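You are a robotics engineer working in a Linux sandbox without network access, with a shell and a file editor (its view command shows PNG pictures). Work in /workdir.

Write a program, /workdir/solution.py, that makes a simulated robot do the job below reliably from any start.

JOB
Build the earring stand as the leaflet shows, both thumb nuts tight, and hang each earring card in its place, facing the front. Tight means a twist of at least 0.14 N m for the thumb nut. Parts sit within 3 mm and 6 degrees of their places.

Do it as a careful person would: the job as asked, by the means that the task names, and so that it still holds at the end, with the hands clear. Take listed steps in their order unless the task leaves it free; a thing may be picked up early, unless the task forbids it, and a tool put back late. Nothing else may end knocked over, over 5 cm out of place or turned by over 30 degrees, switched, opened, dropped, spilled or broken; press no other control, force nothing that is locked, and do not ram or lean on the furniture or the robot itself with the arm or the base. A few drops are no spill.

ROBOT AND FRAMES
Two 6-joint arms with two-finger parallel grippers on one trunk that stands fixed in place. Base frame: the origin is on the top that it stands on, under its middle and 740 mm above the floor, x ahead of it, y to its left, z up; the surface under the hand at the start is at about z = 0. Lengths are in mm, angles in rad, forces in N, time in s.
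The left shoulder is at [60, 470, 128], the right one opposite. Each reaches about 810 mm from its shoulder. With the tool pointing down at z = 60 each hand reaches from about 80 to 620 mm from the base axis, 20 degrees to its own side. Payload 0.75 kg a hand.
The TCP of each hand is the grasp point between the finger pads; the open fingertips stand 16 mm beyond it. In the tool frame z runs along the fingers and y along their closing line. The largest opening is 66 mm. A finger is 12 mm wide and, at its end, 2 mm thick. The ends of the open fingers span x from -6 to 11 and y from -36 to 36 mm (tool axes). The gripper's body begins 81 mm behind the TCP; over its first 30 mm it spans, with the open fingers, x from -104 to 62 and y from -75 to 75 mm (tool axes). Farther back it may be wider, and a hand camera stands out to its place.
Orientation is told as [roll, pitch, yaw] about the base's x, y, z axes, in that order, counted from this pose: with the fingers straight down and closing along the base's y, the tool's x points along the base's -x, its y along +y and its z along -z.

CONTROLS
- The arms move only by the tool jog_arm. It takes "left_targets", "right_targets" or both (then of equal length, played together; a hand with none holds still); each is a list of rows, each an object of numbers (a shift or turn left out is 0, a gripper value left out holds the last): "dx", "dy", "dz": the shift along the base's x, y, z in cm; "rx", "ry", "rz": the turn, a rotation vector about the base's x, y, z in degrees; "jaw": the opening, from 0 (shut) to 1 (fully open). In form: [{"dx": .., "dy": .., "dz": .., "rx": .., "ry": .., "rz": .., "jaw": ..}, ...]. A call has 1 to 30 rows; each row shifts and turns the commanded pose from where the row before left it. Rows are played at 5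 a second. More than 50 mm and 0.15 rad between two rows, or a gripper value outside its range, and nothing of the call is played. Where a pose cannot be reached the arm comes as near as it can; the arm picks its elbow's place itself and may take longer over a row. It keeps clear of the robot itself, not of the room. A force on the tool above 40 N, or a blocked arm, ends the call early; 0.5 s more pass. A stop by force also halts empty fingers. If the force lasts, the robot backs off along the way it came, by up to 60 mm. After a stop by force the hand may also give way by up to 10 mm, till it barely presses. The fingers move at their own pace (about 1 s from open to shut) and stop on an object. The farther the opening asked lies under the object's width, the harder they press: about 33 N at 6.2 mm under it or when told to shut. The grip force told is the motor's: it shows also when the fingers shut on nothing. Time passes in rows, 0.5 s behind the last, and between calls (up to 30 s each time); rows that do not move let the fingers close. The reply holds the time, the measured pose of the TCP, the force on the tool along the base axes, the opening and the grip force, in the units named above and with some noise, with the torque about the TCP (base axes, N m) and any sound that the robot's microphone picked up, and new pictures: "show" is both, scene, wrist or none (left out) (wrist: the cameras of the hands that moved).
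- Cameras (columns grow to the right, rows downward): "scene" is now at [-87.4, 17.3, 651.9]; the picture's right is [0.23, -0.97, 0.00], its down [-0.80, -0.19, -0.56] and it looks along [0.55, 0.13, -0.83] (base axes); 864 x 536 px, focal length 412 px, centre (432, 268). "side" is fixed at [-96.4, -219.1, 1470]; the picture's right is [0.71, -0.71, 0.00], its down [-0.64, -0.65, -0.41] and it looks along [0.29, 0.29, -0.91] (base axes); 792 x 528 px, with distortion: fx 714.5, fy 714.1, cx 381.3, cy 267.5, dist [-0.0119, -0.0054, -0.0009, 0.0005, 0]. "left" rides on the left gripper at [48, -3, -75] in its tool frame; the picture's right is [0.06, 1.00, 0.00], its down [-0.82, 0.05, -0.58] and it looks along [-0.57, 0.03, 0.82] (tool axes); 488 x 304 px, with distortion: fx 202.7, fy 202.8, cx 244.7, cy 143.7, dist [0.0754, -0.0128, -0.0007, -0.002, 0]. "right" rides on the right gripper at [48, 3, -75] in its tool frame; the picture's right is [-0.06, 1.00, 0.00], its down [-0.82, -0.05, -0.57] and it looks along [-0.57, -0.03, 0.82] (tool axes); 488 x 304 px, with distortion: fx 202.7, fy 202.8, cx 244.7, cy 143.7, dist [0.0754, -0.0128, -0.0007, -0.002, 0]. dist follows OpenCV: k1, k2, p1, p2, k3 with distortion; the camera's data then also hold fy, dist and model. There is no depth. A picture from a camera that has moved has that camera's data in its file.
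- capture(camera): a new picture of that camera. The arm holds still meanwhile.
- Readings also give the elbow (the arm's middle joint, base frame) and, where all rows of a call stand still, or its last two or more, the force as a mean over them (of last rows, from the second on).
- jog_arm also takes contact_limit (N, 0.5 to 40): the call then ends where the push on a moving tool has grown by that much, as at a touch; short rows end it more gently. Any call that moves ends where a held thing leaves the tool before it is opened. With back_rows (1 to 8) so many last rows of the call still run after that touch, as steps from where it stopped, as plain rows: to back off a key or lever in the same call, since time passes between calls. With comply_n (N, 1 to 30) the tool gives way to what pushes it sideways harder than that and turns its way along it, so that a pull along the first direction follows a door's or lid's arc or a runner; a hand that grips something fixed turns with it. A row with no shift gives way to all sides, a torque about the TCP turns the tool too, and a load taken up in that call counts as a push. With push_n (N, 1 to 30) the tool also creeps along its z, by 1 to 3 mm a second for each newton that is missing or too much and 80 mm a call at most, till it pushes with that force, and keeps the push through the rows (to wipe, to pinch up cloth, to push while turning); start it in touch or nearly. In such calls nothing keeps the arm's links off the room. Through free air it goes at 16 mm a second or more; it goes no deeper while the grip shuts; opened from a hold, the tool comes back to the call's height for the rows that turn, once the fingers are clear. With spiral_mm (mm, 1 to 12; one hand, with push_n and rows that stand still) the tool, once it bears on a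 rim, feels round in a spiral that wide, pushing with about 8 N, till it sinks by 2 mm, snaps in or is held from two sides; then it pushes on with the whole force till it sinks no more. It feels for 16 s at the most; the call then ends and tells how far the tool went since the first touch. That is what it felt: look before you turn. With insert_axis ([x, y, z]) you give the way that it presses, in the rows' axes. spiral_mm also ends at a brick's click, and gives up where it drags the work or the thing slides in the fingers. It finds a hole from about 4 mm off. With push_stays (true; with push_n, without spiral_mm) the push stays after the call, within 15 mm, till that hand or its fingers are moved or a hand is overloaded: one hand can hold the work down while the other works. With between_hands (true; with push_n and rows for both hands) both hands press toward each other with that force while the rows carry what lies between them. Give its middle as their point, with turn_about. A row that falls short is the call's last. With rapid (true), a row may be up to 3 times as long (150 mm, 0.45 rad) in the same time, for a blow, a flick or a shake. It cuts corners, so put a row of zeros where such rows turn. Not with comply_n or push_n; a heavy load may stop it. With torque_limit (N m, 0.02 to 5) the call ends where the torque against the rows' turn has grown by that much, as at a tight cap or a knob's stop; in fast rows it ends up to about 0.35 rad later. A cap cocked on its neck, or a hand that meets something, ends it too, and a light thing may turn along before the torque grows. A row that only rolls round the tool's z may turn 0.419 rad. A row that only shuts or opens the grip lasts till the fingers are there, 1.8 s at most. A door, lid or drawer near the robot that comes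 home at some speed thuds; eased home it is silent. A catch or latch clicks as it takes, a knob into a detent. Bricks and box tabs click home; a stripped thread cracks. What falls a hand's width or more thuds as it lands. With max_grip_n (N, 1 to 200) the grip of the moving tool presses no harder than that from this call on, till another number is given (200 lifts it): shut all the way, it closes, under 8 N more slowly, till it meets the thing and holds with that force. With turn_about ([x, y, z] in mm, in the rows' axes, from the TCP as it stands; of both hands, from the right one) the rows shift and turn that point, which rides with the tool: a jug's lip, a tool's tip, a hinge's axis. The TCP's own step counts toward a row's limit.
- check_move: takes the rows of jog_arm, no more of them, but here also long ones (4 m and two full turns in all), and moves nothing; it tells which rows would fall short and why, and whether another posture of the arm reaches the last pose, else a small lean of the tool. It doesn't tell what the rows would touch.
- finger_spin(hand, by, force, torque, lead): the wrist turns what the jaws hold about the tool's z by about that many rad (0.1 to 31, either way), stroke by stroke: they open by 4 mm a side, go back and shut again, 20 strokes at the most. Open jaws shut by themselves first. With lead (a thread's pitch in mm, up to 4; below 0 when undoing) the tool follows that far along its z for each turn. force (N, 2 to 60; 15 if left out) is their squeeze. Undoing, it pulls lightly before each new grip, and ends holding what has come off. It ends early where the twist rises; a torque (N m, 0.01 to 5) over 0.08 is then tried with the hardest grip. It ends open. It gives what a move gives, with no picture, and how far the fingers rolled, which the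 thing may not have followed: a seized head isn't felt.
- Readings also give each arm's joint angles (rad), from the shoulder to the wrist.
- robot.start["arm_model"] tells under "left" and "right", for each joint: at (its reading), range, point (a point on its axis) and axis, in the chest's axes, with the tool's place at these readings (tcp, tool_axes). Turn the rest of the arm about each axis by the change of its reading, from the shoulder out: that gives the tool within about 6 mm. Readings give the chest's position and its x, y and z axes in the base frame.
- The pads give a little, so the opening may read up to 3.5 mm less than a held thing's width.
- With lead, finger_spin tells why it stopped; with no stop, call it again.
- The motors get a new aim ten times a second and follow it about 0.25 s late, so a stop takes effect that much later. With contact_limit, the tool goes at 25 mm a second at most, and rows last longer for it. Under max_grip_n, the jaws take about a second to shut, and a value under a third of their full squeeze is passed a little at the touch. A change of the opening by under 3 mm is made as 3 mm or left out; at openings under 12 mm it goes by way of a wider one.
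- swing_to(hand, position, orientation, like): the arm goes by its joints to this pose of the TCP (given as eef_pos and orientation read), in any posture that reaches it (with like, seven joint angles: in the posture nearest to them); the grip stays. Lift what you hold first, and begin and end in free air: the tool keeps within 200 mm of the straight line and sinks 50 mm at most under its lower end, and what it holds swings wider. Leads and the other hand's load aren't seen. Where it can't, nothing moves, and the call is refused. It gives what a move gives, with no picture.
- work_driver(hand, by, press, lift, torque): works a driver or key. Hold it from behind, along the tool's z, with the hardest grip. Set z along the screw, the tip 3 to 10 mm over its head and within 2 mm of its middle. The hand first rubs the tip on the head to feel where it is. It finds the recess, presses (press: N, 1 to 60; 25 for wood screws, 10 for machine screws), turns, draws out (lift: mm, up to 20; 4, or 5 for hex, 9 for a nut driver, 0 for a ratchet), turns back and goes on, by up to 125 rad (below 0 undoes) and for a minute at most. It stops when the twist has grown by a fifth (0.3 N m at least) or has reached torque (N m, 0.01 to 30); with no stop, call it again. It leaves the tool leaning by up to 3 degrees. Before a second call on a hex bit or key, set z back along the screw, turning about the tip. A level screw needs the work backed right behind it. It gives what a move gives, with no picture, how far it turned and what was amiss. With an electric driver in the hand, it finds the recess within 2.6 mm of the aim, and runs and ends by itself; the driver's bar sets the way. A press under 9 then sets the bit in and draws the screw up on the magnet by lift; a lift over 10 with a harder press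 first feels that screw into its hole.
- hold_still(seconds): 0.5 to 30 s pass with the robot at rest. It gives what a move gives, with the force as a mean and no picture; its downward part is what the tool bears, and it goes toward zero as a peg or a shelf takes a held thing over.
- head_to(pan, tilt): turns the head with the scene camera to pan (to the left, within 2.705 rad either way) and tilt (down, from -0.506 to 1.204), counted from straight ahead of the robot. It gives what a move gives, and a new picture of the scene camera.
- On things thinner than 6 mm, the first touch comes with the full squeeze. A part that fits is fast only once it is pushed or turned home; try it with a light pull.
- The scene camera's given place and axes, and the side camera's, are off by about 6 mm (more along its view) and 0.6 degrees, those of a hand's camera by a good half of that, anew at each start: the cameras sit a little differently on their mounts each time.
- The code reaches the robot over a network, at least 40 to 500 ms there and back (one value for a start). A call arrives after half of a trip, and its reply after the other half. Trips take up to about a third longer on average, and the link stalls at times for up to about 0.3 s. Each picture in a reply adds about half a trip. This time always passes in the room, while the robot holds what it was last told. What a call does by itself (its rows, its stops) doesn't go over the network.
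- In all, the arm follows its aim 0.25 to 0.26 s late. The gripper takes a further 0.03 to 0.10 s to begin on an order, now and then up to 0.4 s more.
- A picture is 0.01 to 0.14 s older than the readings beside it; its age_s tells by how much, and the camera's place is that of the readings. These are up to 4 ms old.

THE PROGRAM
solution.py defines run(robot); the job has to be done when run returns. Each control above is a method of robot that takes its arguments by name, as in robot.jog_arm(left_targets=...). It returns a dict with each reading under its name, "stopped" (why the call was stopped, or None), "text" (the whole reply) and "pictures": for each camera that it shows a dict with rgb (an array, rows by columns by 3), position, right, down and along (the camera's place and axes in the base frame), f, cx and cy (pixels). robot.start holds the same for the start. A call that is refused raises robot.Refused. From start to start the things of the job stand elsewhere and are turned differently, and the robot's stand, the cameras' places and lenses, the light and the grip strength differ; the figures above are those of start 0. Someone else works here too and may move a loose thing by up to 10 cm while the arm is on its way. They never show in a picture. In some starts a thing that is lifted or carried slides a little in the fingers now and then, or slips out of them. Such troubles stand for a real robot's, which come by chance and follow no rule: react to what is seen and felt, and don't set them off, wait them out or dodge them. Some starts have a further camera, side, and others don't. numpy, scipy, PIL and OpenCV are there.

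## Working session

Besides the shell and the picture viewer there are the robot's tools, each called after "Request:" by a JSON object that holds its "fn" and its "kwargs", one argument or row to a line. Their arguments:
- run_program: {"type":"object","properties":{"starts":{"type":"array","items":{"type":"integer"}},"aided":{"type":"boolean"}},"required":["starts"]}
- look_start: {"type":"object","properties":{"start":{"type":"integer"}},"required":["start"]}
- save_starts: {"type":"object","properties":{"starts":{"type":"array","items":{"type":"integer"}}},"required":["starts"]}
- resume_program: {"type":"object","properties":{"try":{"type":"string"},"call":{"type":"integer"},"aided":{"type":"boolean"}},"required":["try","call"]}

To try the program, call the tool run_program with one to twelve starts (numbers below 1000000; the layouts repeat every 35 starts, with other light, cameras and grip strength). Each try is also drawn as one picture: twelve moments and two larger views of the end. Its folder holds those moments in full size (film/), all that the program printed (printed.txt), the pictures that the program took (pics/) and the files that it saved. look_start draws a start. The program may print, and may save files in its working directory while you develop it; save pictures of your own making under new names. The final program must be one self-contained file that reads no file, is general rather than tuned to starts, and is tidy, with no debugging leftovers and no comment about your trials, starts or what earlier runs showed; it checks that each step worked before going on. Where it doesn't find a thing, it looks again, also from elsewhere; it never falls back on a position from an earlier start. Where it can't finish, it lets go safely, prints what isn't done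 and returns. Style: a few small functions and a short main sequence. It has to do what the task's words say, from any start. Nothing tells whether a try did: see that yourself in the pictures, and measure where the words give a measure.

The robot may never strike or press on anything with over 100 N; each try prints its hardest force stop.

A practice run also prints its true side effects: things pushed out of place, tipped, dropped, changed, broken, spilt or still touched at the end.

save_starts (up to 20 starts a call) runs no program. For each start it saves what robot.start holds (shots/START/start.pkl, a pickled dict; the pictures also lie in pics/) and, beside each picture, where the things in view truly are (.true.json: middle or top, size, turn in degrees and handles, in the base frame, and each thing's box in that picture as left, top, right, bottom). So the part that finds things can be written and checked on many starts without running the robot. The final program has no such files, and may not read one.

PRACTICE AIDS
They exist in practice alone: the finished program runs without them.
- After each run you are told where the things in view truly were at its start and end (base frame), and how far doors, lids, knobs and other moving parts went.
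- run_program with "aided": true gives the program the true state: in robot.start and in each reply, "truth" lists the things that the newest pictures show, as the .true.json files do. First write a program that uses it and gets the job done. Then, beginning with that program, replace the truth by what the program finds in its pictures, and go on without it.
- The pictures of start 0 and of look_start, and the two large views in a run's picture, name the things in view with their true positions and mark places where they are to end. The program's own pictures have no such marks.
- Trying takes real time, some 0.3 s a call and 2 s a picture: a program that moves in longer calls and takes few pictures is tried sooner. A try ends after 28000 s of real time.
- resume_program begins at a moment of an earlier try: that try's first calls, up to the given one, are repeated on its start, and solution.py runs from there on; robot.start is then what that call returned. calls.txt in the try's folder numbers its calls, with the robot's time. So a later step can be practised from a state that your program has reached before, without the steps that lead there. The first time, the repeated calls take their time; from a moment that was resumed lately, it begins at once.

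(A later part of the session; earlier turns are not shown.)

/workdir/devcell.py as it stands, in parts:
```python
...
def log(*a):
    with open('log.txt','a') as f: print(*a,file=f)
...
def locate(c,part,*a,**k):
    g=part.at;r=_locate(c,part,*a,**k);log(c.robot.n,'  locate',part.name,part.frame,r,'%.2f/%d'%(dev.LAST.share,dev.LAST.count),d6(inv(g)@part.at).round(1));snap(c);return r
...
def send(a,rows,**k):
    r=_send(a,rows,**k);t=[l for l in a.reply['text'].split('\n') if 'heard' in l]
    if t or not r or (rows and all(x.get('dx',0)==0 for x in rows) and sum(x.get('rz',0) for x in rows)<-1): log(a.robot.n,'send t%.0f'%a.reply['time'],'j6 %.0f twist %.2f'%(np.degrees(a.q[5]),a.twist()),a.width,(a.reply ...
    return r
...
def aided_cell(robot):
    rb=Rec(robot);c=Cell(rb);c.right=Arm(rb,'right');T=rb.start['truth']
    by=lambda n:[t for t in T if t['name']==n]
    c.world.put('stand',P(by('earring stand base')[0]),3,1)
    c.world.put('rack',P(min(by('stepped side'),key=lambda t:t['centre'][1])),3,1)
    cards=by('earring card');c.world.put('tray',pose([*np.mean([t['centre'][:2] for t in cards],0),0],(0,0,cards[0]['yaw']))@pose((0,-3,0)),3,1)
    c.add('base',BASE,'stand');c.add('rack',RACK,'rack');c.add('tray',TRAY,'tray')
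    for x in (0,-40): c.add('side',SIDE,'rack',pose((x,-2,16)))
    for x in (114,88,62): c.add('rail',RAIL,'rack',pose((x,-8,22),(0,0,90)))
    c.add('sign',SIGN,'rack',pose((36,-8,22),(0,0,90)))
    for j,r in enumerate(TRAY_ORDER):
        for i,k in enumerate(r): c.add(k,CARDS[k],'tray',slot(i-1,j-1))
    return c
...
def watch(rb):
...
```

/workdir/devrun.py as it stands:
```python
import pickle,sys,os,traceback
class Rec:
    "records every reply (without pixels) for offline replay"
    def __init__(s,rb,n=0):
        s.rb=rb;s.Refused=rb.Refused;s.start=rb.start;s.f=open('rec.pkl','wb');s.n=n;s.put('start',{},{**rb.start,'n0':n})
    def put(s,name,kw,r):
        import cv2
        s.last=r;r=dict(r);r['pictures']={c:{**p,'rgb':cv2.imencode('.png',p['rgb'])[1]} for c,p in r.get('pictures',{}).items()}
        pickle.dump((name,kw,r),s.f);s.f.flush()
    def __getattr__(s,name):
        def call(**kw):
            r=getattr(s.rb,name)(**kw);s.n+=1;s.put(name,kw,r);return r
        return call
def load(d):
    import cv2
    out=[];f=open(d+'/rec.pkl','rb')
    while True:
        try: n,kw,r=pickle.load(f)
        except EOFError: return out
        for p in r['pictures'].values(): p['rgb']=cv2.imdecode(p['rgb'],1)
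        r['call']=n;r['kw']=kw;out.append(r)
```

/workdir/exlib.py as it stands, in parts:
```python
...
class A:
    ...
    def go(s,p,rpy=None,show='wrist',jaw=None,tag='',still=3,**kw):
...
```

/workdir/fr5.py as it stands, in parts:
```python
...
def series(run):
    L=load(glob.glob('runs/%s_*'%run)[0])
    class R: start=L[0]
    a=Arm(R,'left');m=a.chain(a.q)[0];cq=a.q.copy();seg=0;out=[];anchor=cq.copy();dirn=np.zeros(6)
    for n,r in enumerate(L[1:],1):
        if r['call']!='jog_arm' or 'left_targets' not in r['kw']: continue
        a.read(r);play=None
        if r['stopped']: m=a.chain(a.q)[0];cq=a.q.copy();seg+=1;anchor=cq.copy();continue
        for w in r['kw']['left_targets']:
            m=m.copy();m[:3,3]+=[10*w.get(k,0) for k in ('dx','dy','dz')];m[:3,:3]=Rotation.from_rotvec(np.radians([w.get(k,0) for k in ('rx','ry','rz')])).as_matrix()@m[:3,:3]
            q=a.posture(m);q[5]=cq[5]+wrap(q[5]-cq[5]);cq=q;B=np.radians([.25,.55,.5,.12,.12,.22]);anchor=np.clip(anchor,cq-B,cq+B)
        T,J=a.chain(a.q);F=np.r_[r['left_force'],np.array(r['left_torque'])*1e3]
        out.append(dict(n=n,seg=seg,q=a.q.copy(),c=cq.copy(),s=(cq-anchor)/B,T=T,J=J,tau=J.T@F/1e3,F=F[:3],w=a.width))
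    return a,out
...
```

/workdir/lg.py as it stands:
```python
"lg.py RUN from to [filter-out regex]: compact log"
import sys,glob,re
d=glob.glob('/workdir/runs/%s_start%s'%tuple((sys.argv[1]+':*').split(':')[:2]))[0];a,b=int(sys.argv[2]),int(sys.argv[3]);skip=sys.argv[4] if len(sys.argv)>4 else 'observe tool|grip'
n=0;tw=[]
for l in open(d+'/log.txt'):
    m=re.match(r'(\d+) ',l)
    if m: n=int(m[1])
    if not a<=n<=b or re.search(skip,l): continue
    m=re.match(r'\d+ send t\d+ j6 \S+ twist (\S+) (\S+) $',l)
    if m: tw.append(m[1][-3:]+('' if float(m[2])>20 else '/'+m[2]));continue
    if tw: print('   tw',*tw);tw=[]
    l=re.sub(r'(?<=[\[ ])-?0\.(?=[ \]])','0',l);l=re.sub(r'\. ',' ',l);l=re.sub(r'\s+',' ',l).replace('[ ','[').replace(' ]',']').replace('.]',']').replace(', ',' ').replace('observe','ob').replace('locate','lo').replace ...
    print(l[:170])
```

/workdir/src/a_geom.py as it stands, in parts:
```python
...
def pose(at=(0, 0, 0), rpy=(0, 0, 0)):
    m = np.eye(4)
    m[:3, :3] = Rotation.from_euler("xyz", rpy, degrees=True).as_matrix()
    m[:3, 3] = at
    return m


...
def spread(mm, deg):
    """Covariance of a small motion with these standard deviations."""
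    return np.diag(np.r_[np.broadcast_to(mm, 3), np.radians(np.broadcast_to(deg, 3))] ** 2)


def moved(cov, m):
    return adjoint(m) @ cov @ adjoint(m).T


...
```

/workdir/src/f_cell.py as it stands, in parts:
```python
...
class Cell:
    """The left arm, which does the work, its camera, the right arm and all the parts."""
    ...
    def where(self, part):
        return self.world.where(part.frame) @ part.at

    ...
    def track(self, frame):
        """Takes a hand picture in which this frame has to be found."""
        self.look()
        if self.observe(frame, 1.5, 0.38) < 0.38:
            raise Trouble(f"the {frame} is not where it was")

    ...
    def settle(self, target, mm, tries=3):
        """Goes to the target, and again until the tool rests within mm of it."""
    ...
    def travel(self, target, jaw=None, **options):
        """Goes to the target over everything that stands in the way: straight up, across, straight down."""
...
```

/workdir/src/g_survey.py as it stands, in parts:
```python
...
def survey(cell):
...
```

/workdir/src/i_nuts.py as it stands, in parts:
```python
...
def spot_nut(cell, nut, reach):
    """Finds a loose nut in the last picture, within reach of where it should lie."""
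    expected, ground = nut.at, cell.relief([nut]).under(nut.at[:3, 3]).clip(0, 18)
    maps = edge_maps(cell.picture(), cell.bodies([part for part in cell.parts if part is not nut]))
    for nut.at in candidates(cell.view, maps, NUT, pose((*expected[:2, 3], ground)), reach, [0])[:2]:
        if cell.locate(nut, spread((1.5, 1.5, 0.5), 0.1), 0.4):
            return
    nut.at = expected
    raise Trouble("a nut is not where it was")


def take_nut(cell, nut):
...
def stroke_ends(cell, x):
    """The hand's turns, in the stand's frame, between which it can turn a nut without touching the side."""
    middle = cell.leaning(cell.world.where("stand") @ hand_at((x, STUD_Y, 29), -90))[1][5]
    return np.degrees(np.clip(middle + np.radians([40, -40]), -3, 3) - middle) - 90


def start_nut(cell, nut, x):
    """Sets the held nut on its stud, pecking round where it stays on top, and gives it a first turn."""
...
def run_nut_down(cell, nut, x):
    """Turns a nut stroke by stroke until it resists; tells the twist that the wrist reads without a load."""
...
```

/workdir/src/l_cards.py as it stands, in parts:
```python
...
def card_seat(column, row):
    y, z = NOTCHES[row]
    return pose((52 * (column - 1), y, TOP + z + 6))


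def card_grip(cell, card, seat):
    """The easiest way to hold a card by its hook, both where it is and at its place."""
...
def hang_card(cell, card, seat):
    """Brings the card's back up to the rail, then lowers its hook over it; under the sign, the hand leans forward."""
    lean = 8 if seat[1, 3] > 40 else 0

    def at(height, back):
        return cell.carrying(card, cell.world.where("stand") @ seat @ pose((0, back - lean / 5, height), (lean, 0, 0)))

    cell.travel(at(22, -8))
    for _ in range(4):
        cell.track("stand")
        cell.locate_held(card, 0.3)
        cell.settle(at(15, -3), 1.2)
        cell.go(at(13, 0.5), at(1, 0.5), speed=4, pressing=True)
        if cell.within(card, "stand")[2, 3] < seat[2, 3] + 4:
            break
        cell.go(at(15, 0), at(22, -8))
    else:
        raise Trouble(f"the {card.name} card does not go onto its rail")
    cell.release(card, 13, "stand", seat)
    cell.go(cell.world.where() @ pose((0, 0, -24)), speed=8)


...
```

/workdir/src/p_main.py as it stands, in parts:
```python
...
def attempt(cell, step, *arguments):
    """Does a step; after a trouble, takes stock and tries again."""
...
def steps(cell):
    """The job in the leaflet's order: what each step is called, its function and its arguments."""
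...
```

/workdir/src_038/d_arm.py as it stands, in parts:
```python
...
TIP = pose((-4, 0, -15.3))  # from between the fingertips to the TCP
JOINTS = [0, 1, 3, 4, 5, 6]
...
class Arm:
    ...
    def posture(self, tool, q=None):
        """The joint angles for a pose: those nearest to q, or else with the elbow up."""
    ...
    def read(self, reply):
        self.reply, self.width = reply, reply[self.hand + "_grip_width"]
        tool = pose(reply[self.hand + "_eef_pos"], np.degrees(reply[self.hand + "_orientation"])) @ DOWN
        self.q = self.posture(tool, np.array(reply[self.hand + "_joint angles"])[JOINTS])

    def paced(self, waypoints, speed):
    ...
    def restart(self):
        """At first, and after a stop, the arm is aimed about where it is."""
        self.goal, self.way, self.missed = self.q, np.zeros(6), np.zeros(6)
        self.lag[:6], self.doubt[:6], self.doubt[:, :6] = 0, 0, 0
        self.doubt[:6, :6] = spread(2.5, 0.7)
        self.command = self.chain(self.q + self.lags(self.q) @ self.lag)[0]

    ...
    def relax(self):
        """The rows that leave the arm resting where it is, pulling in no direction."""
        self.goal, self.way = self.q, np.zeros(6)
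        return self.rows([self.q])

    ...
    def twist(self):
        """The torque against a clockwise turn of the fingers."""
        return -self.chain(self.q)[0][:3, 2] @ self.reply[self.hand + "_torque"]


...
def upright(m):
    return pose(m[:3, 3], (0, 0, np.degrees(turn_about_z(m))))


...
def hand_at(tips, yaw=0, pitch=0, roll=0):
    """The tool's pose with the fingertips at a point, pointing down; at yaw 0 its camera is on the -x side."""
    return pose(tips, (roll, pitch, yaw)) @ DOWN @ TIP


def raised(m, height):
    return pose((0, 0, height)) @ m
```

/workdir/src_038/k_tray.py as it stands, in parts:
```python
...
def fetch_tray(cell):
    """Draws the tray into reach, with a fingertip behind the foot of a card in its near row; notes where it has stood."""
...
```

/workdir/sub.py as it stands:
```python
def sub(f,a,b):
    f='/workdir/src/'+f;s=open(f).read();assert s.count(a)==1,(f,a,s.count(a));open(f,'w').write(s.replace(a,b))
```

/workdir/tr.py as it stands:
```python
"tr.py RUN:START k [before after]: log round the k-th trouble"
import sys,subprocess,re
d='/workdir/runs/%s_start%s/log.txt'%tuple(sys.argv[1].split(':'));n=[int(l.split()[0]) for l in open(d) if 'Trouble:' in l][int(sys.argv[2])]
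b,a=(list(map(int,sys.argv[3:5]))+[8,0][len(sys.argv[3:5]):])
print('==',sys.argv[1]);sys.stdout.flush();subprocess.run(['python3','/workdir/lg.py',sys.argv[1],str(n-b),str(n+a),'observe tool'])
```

View /workdir/v/a.png

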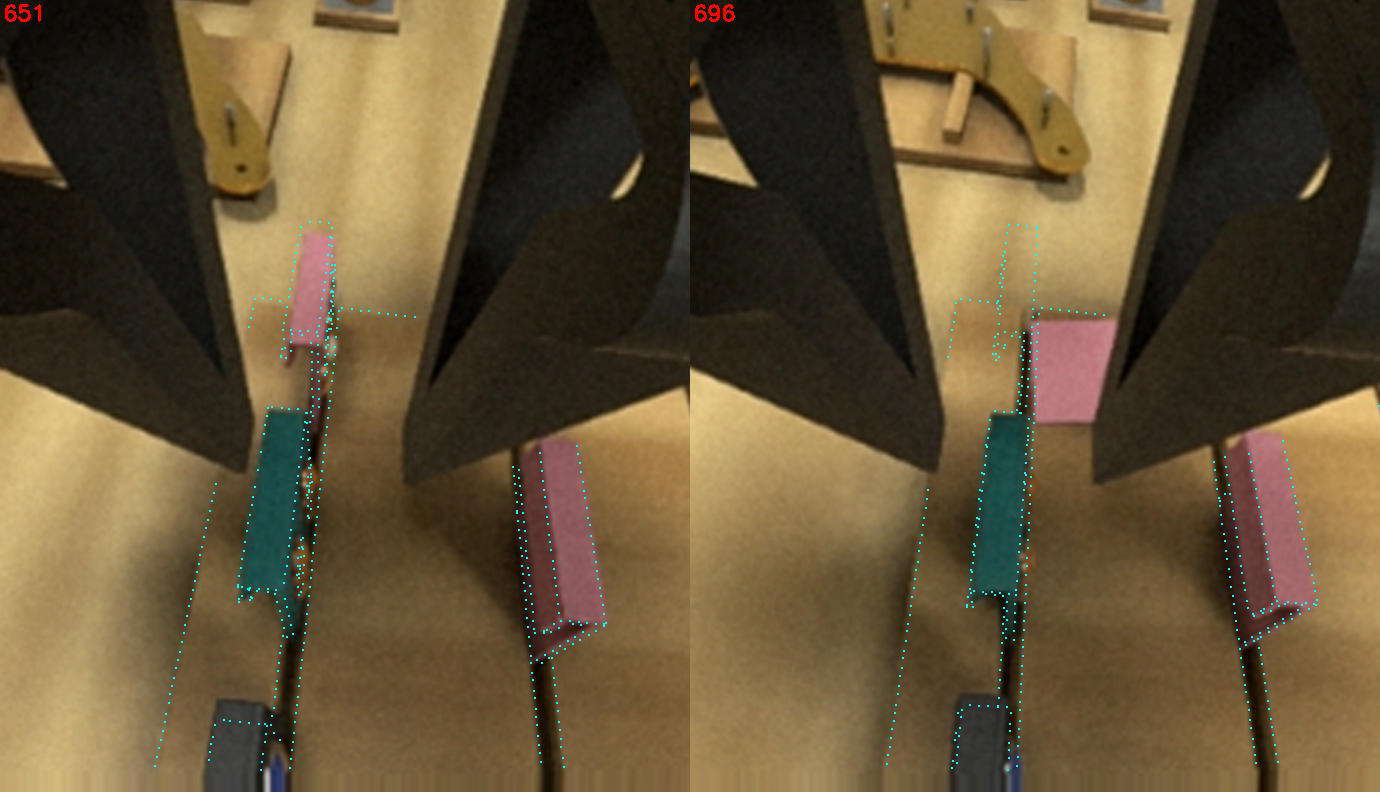

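```bash
cd /workdir && export OMP_NUM_THREADS=1 OPENBLAS_NUM_THREADS=1 && grep STEP runs/039_start41/log.txt | head -6 | tr '\n' ';'; python3 lg.py 039:41 60 330 'observe|locate| l t|grip \(32' | cut -c1-200 | head -50; python3 tr.py 039:35 0 6 0; python3 tr.py 039:45 0 6 0; grep -h "grip (0, 200)" runs/039_start*/log.txt | awk '$5>19{print int($6)}' | sort -n | uniq -c | tr '\n' ';'
```

```text
12 STEP 0 fit_side;26 STEP 1 fit_side;45 STEP 2 fit_nut;327 STEP 3 fit_nut;604 STEP 4 fit_bar;625 STEP 5 fit_bar;   tw .05 .03 .03 .07 .03 .04 .03 .07 .08 .07 .06 .04 .06 .04 .01 .03 .06 .04 .05 .08 .08 .04 .03 .03 .05 .00
137 send t300 j6 -68 twist -0.17 20.7 stopped in row 8 (left hand): the torque grew by the amount asked; the comm 
144 grip (0,) 20.9 19.9 
   tw .06 .13 .09 .05 .06 .12 .13 .16 .15 .13 .12 .07 .08
164 grip (0,) 20.9 20.5 
   tw .12 .11 .10 .10 .05 .07 .10 .17 .15 .16 .13 .08 .16
186 send t363 j6 -18 twist -0.12 20.7 stopped in row 3 (left hand): the torque grew by the amount asked; the comm 
193 grip (0,) 20.7 20.0 
   tw .17 .13 .14 .10 .08 .08 .03 .11 .16 .17 .15 .17 .16
213 grip (0,) 20.7 20.3 
   tw .15 .15 .17 .12 .12 .06 .03 .06 .13 .18 .20 .13 .17
236 TRUE base moved [5 -10 -4] 
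236 send t427 j6 -58 twist 0.02 5.7 stopped in row 7 (left hand): the torque grew by the amount asked; the comm 
244 grip (0,) 20.7 20.0 
   tw .16 .14 .12 .14 .06 .09 .07 .03 .09 .17 .21 .22 .19
264 grip (0,) 20.7 20.0 
   tw .16 .17 .15 .12 .10 .10 .08 .07 .05 .06 .20 .16 .16
285 send t491 j6 -31 twist -0.07 20.7 stopped in row 3 (left hand): the torque grew by the amount asked; the comm 
291 grip (0,) 20.7 19.5 
   tw .14 .22 .16 .15 .12 .11 .09 .06 .06 .10 .15 .26 .22
312 grip (0,) 20.7 20.4 
   tw .10 .13 .17 .18 .18 .10 .11 .08 .07 .08 .15 .10 .16
327 Not done: a thumb nut slips in the fingers before it is tight 
327 STEP 3 fit_nut 
== 039:35
39 t80 r3 [313 306 79] err [-0.6 -1.1 0.5] [0 -0.1 -0.1] F [1.0 0.0 0.3] w 5.0 
40 t81 r3 [313 307 73] err [-0.8 -0.7 1.7] [-0.2 -0.2 -0.1] F [-1.5 0.6 7.8] w 5.0 
41 t82 r1 [313 306 74] err [-0.6 -1 0.6] [-0.2 0 -0.1] F [-0.3 0.3 -1.9] w 5.0 
42 grip (24,) 23.9 0.1 
43 t86 r5 [313 307 105] err [-0.3 0.4 0.2] [-0.1 -0.4 -0.1] F [0.6 0.1 -1.5] w 23.9 
43 STEP 2 fit_nut 
44 t90 r12 [299 79 65] err [-0.9 -2 2.3] [-0.1 0 0.3] F [0.0 0.1 0.9] w 40.0 
45 ob stand 0.63 [0.4 0.5 -2] [0 0.9 0] 
45 ob tray 0.74 [4.1 -0.4 0.4] [0 -1 0.1] 
45 lo nut table False 0.32/18 [0 0 0 0 0 0] 
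45 lo nut table False 0.05/15 [0 0 0 0 0 0] 
45 Trouble: a nut is not where it was 
== 039:45
   tw .25 .25 .22
197 grip (32,) 31.9 0.0 
198 t390 r3 [251 243 62] err [0.6 0 -0.8] [0 -0.2 -0.2] F [0.1 0.8 -0.9] w 31.9 
198 STEP 3 fit_nut 
199 t397 r26 [242 29 60] err [0.1 1.6 -0.2] [-0.1 -0.1 0.4] F [0.3 -0.5 0.0] w 39.8 
200 ob stand 0.69 [-1.3 3 0.1] [0.2 0.1 0] 
200 ob tray 0.81 [-0.6 -0.9 -1.4] [-0.1 0 0] 
200 lo nut table False 0.39/20 [0 0 0 0 0 0] 
200 Trouble: a nut is not where it was 
      2 20;      3 23;      1 24;      1 25;      1 26;      5 27;      1 28;      6 32;      2 33;
```

```bash
cd /workdir && export OMP_NUM_THREADS=1 OPENBLAS_NUM_THREADS=1 && python3 ov.py 039:35 45 c=1 s=4 crop=170,90,330,250 && cp v/a.png v/b.png && python3 ov.py 039:45 200 c=1 s=4 crop=170,90,330,250 && python3 -c "
import cv2,numpy as np
cv2.imwrite('v/a.png',np.hstack([cv2.imread('v/b.png'),cv2.imread('v/a.png')]))"; grep -h "locate nut table" runs/03[6-9]_*/log.txt | awk '{print $5,substr($6,1,3)}' | sort | uniq -c | tr '\n' ';'
```

```text
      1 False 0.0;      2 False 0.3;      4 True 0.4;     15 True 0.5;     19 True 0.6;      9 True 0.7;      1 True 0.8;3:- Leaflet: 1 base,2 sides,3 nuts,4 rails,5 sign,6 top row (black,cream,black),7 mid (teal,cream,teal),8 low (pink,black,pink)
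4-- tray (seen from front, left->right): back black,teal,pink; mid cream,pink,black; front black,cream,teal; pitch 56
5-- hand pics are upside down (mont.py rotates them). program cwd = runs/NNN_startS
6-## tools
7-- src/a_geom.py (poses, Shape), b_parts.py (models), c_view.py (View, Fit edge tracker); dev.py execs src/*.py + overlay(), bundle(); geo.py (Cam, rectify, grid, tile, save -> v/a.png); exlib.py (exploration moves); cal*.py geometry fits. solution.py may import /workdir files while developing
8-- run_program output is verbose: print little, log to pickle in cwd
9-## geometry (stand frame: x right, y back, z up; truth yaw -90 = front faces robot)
--
```

View /workdir/v/a.png

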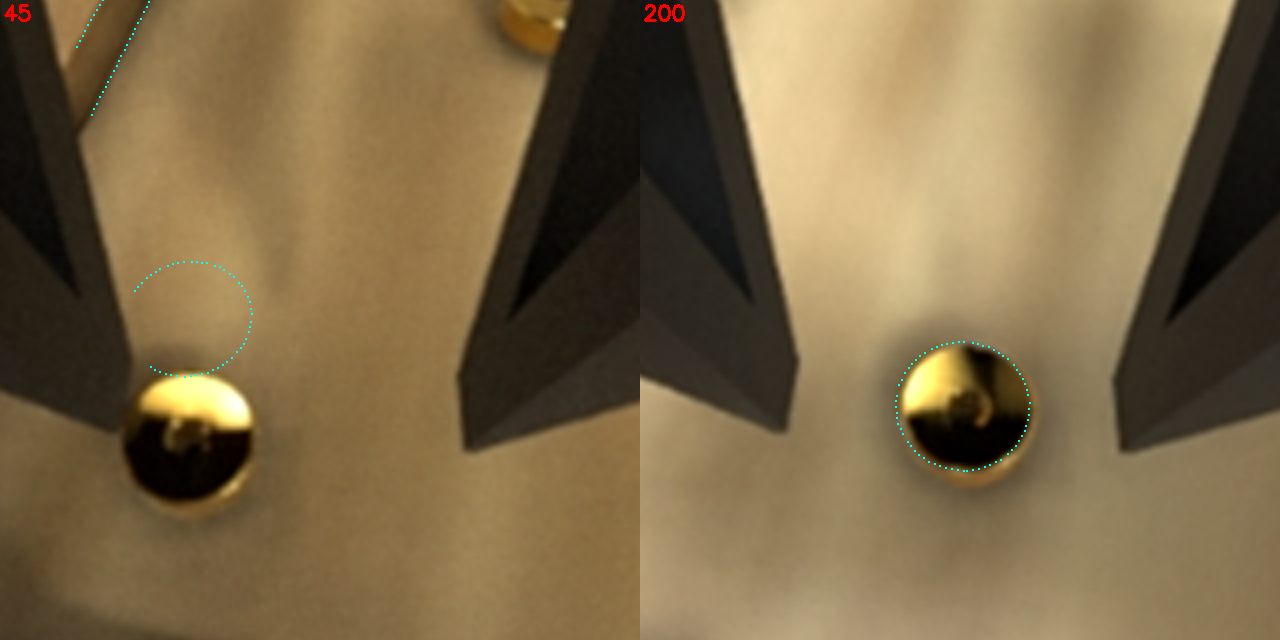

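```bash
cd /workdir
python3 - <<'E'
from sub import sub
sub('d_arm.py','''        self.q = self.posture(tool, np.array(reply[self.hand + "_joint angles"])[JOINTS])
''','''        self.q = np.array(reply[self.hand + "_joint angles"])[JOINTS]
        if self.q[2] > 0.3:  # a stretched arm's pose tells little about its joints
            with suppress(Trouble):
                self.q = self.posture(tool, self.q)
''')
sub('i_nuts.py','spread((1.5, 1.5, 0.5), 0.1), 0.4):','spread((1.5, 1.5, 0.5), 0.1), 0.28):')
sub('l_cards.py','cell.travel(at(22, -8))\n','cell.travel(at(22, -15))\n')
sub('l_cards.py','cell.go(at(15, 0), at(22, -8))','cell.go(at(15, 0), at(22, -15))')
E
cat > exp40.py <<'E'
import os
from devcell import *
import devcell
def nut_exp(c):
    S=steps(c)
    for k in (0,1): attempt(c,*S[k][1:])
    nut,x=S[2][2:];take_nut(c,nut);start_nut(c,nut,x);run_nut_down(c,nut,x);arm=c.arm
    mid=np.mean(stroke_ends(c,x))+22;out=[]
    def centre(off,z,side):
        at=lambda:c.world.where('stand')@pose((x,STUD_Y,TOP+FOOT),(0,0,mid))@hand_at((-off,side,z))
        arm.grip(32);c.go(at());c.track('stand');c.settle(at(),1.3);arm.send(arm.relax());return arm.goal[5]
    for name,rate,off,z in (('r3',3,0,4),('r8',8,0,4),('r22',22,0,4),('low',8,0,1.5),('high',8,0,8),('off+',8,2.5,4),('off-',8,-2.5,4),('r8',8,0,4)):
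        res=''
        for lim in np.arange(.12,.31,.02):
            st=centre(off,z,0);arm.grip(0);hit=not arm.send(arm.roll(st-np.radians(44),rate),torque_limit=float(lim));res+='+' if hit else '-'
            log(c.robot.n,'TEST',name,round(lim,2),hit,arm.width,round(arm.twist(),2))
            if res.endswith('--'): break
        out.append(name+':'+res)
    print(out)
    for tq in (.14,.18):
        centre(0,4,0);r=c.robot.finger_spin(hand='left',by=.6,force=60,torque=tq);arm.read(r);arm.restart();print(r['text'][:330].replace('\n','|'))
def card_exp(c):
    fetch_tray(c);arm=c.arm;out={}
    cards=[p for p in c.parts if p.name in CARDS]
    def tops(): return np.array([t['centre'] for t in c.robot.capture(camera='left').get('truth') or [] if t['name']=='earring card'])
    for card in (cards[7],cards[1]):
      for way in 'ABC':
        for roll,yaw in ((0,0),(3,0),(-3,0),(0,3),(0,-3)):
            grip=card_grip(c,card,card_seat(1,1))
            c.travel(raised(c.where(card)@grip,22),jaw=26);c.track('tray')
            c.locate(card,moved(spread((3,.3,.4),(4,.3,.3)),pose((0,-3,-44))),.4)
            target=upright(c.where(card))@pose(rpy=(roll,0,yaw))@grip
            c.settle(raised(target,10),1.5);c.settle(target,1.2);arm.grip(0,4 if way=='B' else 200);w=arm.width
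            here=c.world.where();tips=here@inv(TIP)
            if way=='C': c.go(*[raised(tips@pose(rpy=(0,0,a))@TIP,h) for h,a in ((2,3),(4,-3),(6,3),(8,-3),(9,0))],speed=2,pressing=True)
            else: c.go(raised(here,9),speed=3,pressing=True)
            dz=c.world.where()[2,3]-here[2,3];T=tops();z=np.sort(T[:,2])[::-1] if len(T)>1 else [0,0]
            log(c.robot.n,'TEST',way,roll,yaw,w,round(dz,1),z,arm.reply['left_force'])
            out.setdefault(way,[]).append(int(z[1]-31))
            c.go(raised(here,-1),speed=4,pressing=True);arm.grip(26);c.go(raised(c.world.where(),15))
    print(out)
def main(robot):
    import traceback
    dev.print=lambda *a:log(*a);dev.d6=d6;dev.TRIES=3
    try:
        c=Cell(watch(Rec(robot)));survey(c);s=os.getcwd().split('start')[-1]
        if s=='41': nut_exp(c)
        elif s!='53': card_exp(c)
    except Exception as e: log(traceback.format_exc());print('CRASH',repr(e))
E
./sol.sh "" exp40
```

```text
(no output)
```

Request:
{"fn": "run_program", "kwargs": {
  "starts": [41,38,37,53],
  "aided": true
}}

```text
start 41: the program ran to its end; ended at 725 s after 428 calls; force stops 0; side effects: none; picture: runs/040_start41/film.png
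truly, at the start (base frame, mm): earring stand base middle [371.0, 186.0, 18.0], turned 4.0 degrees; stepped side middle [301.0, 486.0, 84.0], turned -99.0 degrees; stepped side middle [294.0, 447.0, 84.0], turned -99.0 degrees; card rail middle [268.0, 335.0, 32.0], turned -9.0 degrees; card rail middle [272.0, 361.0, 32.0], turned -9.0 degrees; card rail middle [276.0, 387.0, 32.0], turned -9.0 degrees; stall sign middle [280.0, 412.0, 45.0], turned -9.0 degrees; earring card middle [431.0, -12.0, 31.0], turned -92.0 degrees; earring card middle [377.0, 46.0, 31.0], turned -92.0 degrees; earring card middle [484.0, -71.0, 31.0], turned -92.0 degrees; earring card middle [372.0, -66.0, 31.0], turned -92.0 degrees; earring card middle [433.0, 43.0, 31.0], turned -92.0 degrees; earring card middle [487.0, -15.0, 31.0], turned -92.0 degrees; earring card middle [428.0, -68.0, 31.0], turned -92.0 degrees; earring card middle [375.0, -10.0, 31.0], turned -92.0 degrees; earring card middle [489.0, 41.0, 31.0], turned -92.0 degrees
truly, at the end (base frame, mm): earring stand base middle [378.0, 206.0, 18.0], turned 12.0 degrees; stepped side middle [295.0, 189.0, 84.0], turned 13.0 degrees; stepped side middle [461.0, 226.0, 84.0], turned 13.0 degrees; card rail middle [268.0, 335.0, 32.0], turned -9.0 degrees; card rail middle [272.0, 361.0, 32.0], turned -9.0 degrees; card rail middle [276.0, 387.0, 32.0], turned -9.0 degrees; stall sign middle [280.0, 412.0, 45.0], turned -9.0 degrees; earring card middle [431.0, -12.0, 31.0], turned -92.0 degrees; earring card middle [377.0, 46.0, 31.0], turned -92.0 degrees; earring card middle [484.0, -71.0, 31.0], turned -92.0 degrees; earring card middle [372.0, -66.0, 31.0], turned -92.0 degrees; earring card middle [433.0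, 43.0, 31.0], turned -92.0 degrees; earring card middle [487.0, -15.0, 31.0], turned -92.0 degrees; earring card middle [428.0, -68.0, 31.0], turned -92.0 degrees; earring card middle [375.0, -10.0, 31.0], turned -92.0 degrees; earring card middle [489.0, 41.0, 31.0], turned -92.0 degrees
['r3:+++--', 'r8:+-+--', 'r22:+--', 'low:+--', 'high:--', 'off+:+--', 'off-:++++-++--', 'r8:++++--']
time: 705.8|left_eef_pos: [478.4, 148.2, 43.5]|left_orientation: [0.017, -0.012, -1.065]|left_force: [-1.4, 0.4, -0.4]|left_mean force: [-0.22, 0.29, -0.14]|left_torque: [-0.03, 0.0, -0.01]|left_grip_width: 32.8|left_finger_force: 0.1|left_joint angles: [0.66, 0.682, 0.0, 1.157, -0.012, 1.285, -0.403]|left_elbow: [246.2, 326.0, 
time: 725.3|left_eef_pos: [478.7, 148.5, 44.5]|left_orientation: [0.018, -0.009, -1.128]|left_force: [2.3, -0.1, 0.4]|left_mean force: [1.06, -0.5, 0.15]|left_torque: [0.01, 0.05, -0.03]|left_grip_width: 33.0|left_finger_force: 0.1|left_joint angles: [0.66, 0.682, 0.0, 1.154, -0.012, 1.29, -0.464]|left_elbow: [246.0, 326.1, 323.

start 38: the program ran to its end; ended at 600 s after 353 calls; force stops 0; side effects: none; picture: runs/040_start38/film.png
truly, at the start (base frame, mm): earring stand base middle [398.0, 206.0, 18.0], turned -92.0 degrees; stepped side middle [365.0, 517.0, 84.0], turned -93.0 degrees; stepped side middle [364.0, 477.0, 84.0], turned -93.0 degrees; card rail middle [351.0, 364.0, 32.0], turned -3.0 degrees; card rail middle [352.0, 390.0, 32.0], turned -3.0 degrees; card rail middle [353.0, 416.0, 32.0], turned -3.0 degrees; stall sign middle [354.0, 442.0, 45.0], turned -3.0 degrees; earring card middle [410.0, -17.0, 31.0], turned -82.0 degrees; earring card middle [347.0, 31.0, 31.0], turned -82.0 degrees; earring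 card middle [473.0, -65.0, 31.0], turned -82.0 degrees; earring card middle [362.0, -80.0, 31.0], turned -82.0 degrees; earring card middle [402.0, 38.0, 31.0], turned -82.0 degrees; earring card middle [465.0, -10.0, 31.0], turned -82.0 degrees; earring card middle [417.0, -73.0, 31.0], turned -82.0 degrees; earring card middle [354.0, -24.0, 31.0], turned -82.0 degrees; earring card middle [458.0, 46.0, 31.0], turned -82.0 degrees
truly, at the end (base frame, mm): earring stand base middle [398.0, 206.0, 18.0], turned -92.0 degrees; stepped side middle [365.0, 517.0, 84.0], turned -93.0 degrees; stepped side middle [364.0, 477.0, 84.0], turned -93.0 degrees; card rail middle [351.0, 364.0, 32.0], turned -3.0 degrees; card rail middle [352.0, 390.0, 32.0], turned -3.0 degrees; card rail middle [353.0, 416.0, 32.0], turned -3.0 degrees; stall sign middle [354.0, 442.0, 45.0], turned -3.0 degrees; earring card middle [314.0, -6.0, 31.0], turned -94.0 degrees; earring card middle [262.0, 54.0, 31.0], turned -94.0 degrees; earring card middle [366.0, -66.0, 31.0], turned -94.0 degrees; earring card middle [252.0, -58.0, 31.0], turned -94.0 degrees; earring card middle [318.0, 50.0, 31.0], turned -94.0 degrees; earring card middle [369.0, -21.0, 31.0], turned -94.0 degrees; earring card middle [310.0, -61.0, 31.0], turned -94.0 degrees; earring card middle [256.0, -16.0, 31.0], turned -95.0 degrees; earring card middle [374.0, 46.0, 31.0], turned -94.0 degrees
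{'A': [0, 0, 0, 0, 5, 0, 0, 0, 5, 4], 'B': [0, 0, 0, 0, 5, 0, 0, 0, 0, 0], 'C': [0, 0, 0, 0, 0, 0, 0, 0, 0, 0]}

start 37: the program ran to its end; ended at 503 s after 365 calls; force stops 0; side effects: none; picture: runs/040_start37/film.png
truly, at the start (base frame, mm): earring stand base middle [225.0, 195.0, 18.0], turned -177.0 degrees; stepped side middle [381.0, 511.0, 84.0], turned -94.0 degrees; stepped side middle [379.0, 471.0, 84.0], turned -94.0 degrees; card rail middle [364.0, 358.0, 32.0], turned -4.0 degrees; card rail middle [365.0, 384.0, 32.0], turned -4.0 degrees; card rail middle [367.0, 410.0, 32.0], turned -4.0 degrees; stall sign middle [369.0, 435.0, 45.0], turned -4.0 degrees; earring card middle [436.0, 23.0, 31.0], turned -92.0 degrees; earring card middle [381.0, 80.0, 31.0], turned -92.0 degrees; earring card middle [490.0, -35.0, 31.0], turned -92.0 degrees; earring card middle [378.0, -32.0, 31.0], turned -92.0 degrees; earring card middle [437.0, 79.0, 31.0], turned -92.0 degrees; earring card middle [492.0, 21.0, 31.0], turned -92.0 degrees; earring card middle [434.0, -33.0, 31.0], turned -92.0 degrees; earring card middle [380.0, 24.0, 31.0], turned -92.0 degrees; earring card middle [493.0, 77.0, 31.0], turned -92.0 degrees
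truly, at the end (base frame, mm): earring stand base middle [225.0, 195.0, 18.0], turned -177.0 degrees; stepped side middle [381.0, 511.0, 84.0], turned -94.0 degrees; stepped side middle [379.0, 471.0, 84.0], turned -94.0 degrees; card rail middle [364.0, 358.0, 32.0], turned -4.0 degrees; card rail middle [365.0, 384.0, 32.0], turned -4.0 degrees; card rail middle [367.0, 410.0, 32.0], turned -4.0 degrees; stall sign middle [369.0, 435.0, 45.0], turned -4.0 degrees; earring card middle [395.0, 22.0, 31.0], turned -88.0 degrees; earring card middle [337.0, 77.0, 31.0], turned -88.0 degrees; earring card middle [452.0, -31.0, 31.0], turned -88.0 degrees; earring card middle [341.0, -37.0, 31.0], turned -88.0 degrees; earring card middle [394.0, 77.0, 31.0], turned -88.0 degrees; earring card middle [451.0, 14.0, 31.0], turned -88.0 degrees; earring card middle [396.0, -34.0, 31.0], turned -88.0 degrees; earring card middle [338.0, 13.0, 31.0], turned -89.0 degrees; earring card middle [449.0, 77.0, 31.0], turned -88.0 degrees
{'A': [0, 0, 0, 0, 5, 0, 0, 0, 2, 5], 'B': [0, 0, 0, 0, 0, 0, 0, 0, 0, 3], 'C': [0, 0, 0, 0, 0, 0, 0, 0, 0, 0]}

start 53: the program ran to its end; ended at 37 s after 12 calls; force stops 0; side effects: none; picture: runs/040_start53/film.png
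truly, at the start (base frame, mm): earring stand base middle [423.0, 195.0, 18.0], turned -90.0 degrees; stepped side middle [354.0, 512.0, 84.0], turned -96.0 degrees; stepped side middle [350.0, 473.0, 84.0], turned -96.0 degrees; card rail middle [330.0, 360.0, 32.0], turned -6.0 degrees; card rail middle [332.0, 386.0, 32.0], turned -6.0 degrees; card rail middle [335.0, 412.0, 32.0], turned -6.0 degrees; stall sign middle [338.0, 438.0, 45.0], turned -6.0 degrees; earring card middle [438.0, -47.0, 31.0], turned -90.0 degrees; earring card middle [382.0, 9.0, 31.0], turned -90.0 degrees; earring card middle [495.0, -102.0, 31.0], turned -90.0 degrees; earring card middle [383.0, -103.0, 31.0], turned -90.0 degrees; earring card middle [438.0, 9.0, 31.0], turned -90.0 degrees; earring card middle [494.0, -46.0, 31.0], turned -90.0 degrees; earring card middle [439.0, -103.0, 31.0], turned -90.0 degrees; earring card middle [382.0, -47.0, 31.0], turned -90.0 degrees; earring card middle [494.0, 10.0, 31.0], turned -90.0 degrees
truly, at the end (base frame, mm): earring stand base middle [423.0, 195.0, 18.0], turned -90.0 degrees; stepped side middle [354.0, 512.0, 84.0], turned -96.0 degrees; stepped side middle [350.0, 473.0, 84.0], turned -96.0 degrees; card rail middle [330.0, 360.0, 32.0], turned -6.0 degrees; card rail middle [332.0, 386.0, 32.0], turned -6.0 degrees; card rail middle [335.0, 412.0, 32.0], turned -6.0 degrees; stall sign middle [338.0, 438.0, 45.0], turned -6.0 degrees; earring card middle [438.0, -47.0, 31.0], turned -90.0 degrees; earring card middle [382.0, 9.0, 31.0], turned -90.0 degrees; earring card middle [495.0, -102.0, 31.0], turned -90.0 degrees; earring card middle [383.0, -103.0, 31.0], turned -90.0 degrees; earring card middle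 [438.0, 9.0, 31.0], turned -90.0 degrees; earring card middle [494.0, -46.0, 31.0], turned -90.0 degrees; earring card middle [439.0, -103.0, 31.0], turned -90.0 degrees; earring card middle [382.0, -47.0, 31.0], turned -90.0 degrees; earring card middle [494.0, 10.0, 31.0], turned -90.0 degrees
```

```bash
cd /workdir; grep -E "TEST|TRUE|grip \(0" runs/040_start41/log.txt | awk '/TEST/{printf "%s/%s/%s/w%s/%s ", $3,$4,substr($5,1,1),$6,$7} /TRUE/{printf "<%s> ", $0} /grip/{printf "[%s %s]",$(NF-1),$NF}' | cut -c1-3500; echo; python3 - <<'E'
import sys;sys.path.insert(0,'/workdir')
from devrun import load
L=load('/workdir/runs/040_start41')
for r in L[-12:]:
    if 'rolled' in r.get('text','') or 'stroke' in r.get('text',''): print([l for l in r['text'].split('\n') if not l.startswith(('left_','right_','chest','head','time'))])
E
```

```text
[5.3 19.8][5.3 20.7][20.9 19.7][21.1 20.2]r3/0.12/T/w20.7/-0.07 [20.9 20.3]r3/0.14/T/w20.7/-0.05 [20.9 19.9]r3/0.16/T/w20.7/-0.02 [20.9 20.2]r3/0.18/F/w20.9/0.06 [20.9 19.6]r3/0.2/F/w20.9/0.13 [20.9 20.0]r8/0.12/T/w20.9/-0.06 [20.9 19.8]r8/0.14/F/w20.2/0.06 [20.9 20.2]r8/0.16/T/w20.9/-0.1 [20.9 19.6]r8/0.18/F/w20.9/0.08 [20.9 20.2]r8/0.2/F/w20.9/0.09 [20.9 20.3]r22/0.12/T/w20.9/-0.01 [20.9 20.5]r22/0.14/F/w20.9/0.1 [20.9 19.8]r22/0.16/F/w20.9/0.11 [20.7 19.7]low/0.12/T/w20.7/-0.06 [20.7 20.2]low/0.14/F/w20.9/0.1 [20.7 19.2]low/0.16/F/w20.9/0.06 [20.7 20.0]high/0.12/F/w20.9/0.12 [20.7 20.1]high/0.14/F/w20.9/0.09 [20.7 19.7]off+/0.12/T/w20.7/-0.08 [20.7 19.7]off+/0.14/F/w20.9/0.11 [20.7 19.3]off+/0.16/F/w20.9/0.1 [20.7 20.3]off-/0.12/T/w20.5/-0.05 [20.7 20.2]off-/0.14/T/w20.7/-0.12 [20.7 19.5]off-/0.16/T/w20.9/-0.05 [20.5 20.0]<330 TRUE base moved [1. 5. 2.]> off-/0.18/T/w0.0/-0.01 [20.7 19.6]off-/0.2/F/w20.9/0.17 [20.7 20.4]<346 TRUE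 base moved [2. 5. 2.]> off-/0.22/T/w0.0/0.03 [20.5 20.1]<355 TRUE base moved [-1.  6.  2.]> off-/0.24/T/w0.0/-0.01 [20.7 19.7]off-/0.26/F/w20.9/0.15 [20.7 19.8]off-/0.28/F/w20.9/0.19 [20.7 19.8]r8/0.12/T/w20.9/-0.07 [20.7 20.1]r8/0.14/T/w20.7/-0.06 [20.7 20.1]r8/0.16/T/w20.9/-0.06 [20.7 20.0]r8/0.18/T/w20.7/-0.03 [20.7 20.2]r8/0.2/F/w20.9/0.1 [20.7 19.7]r8/0.22/F/w20.9/0.12 

['fingers rolled: 0.0', 'strokes: 2', 'stopped: the twist at the wrist rose to the torque asked for']
['fingers rolled: 0.209', 'strokes: 2', 'stopped: the twist at the wrist rose to the torque asked for']
```

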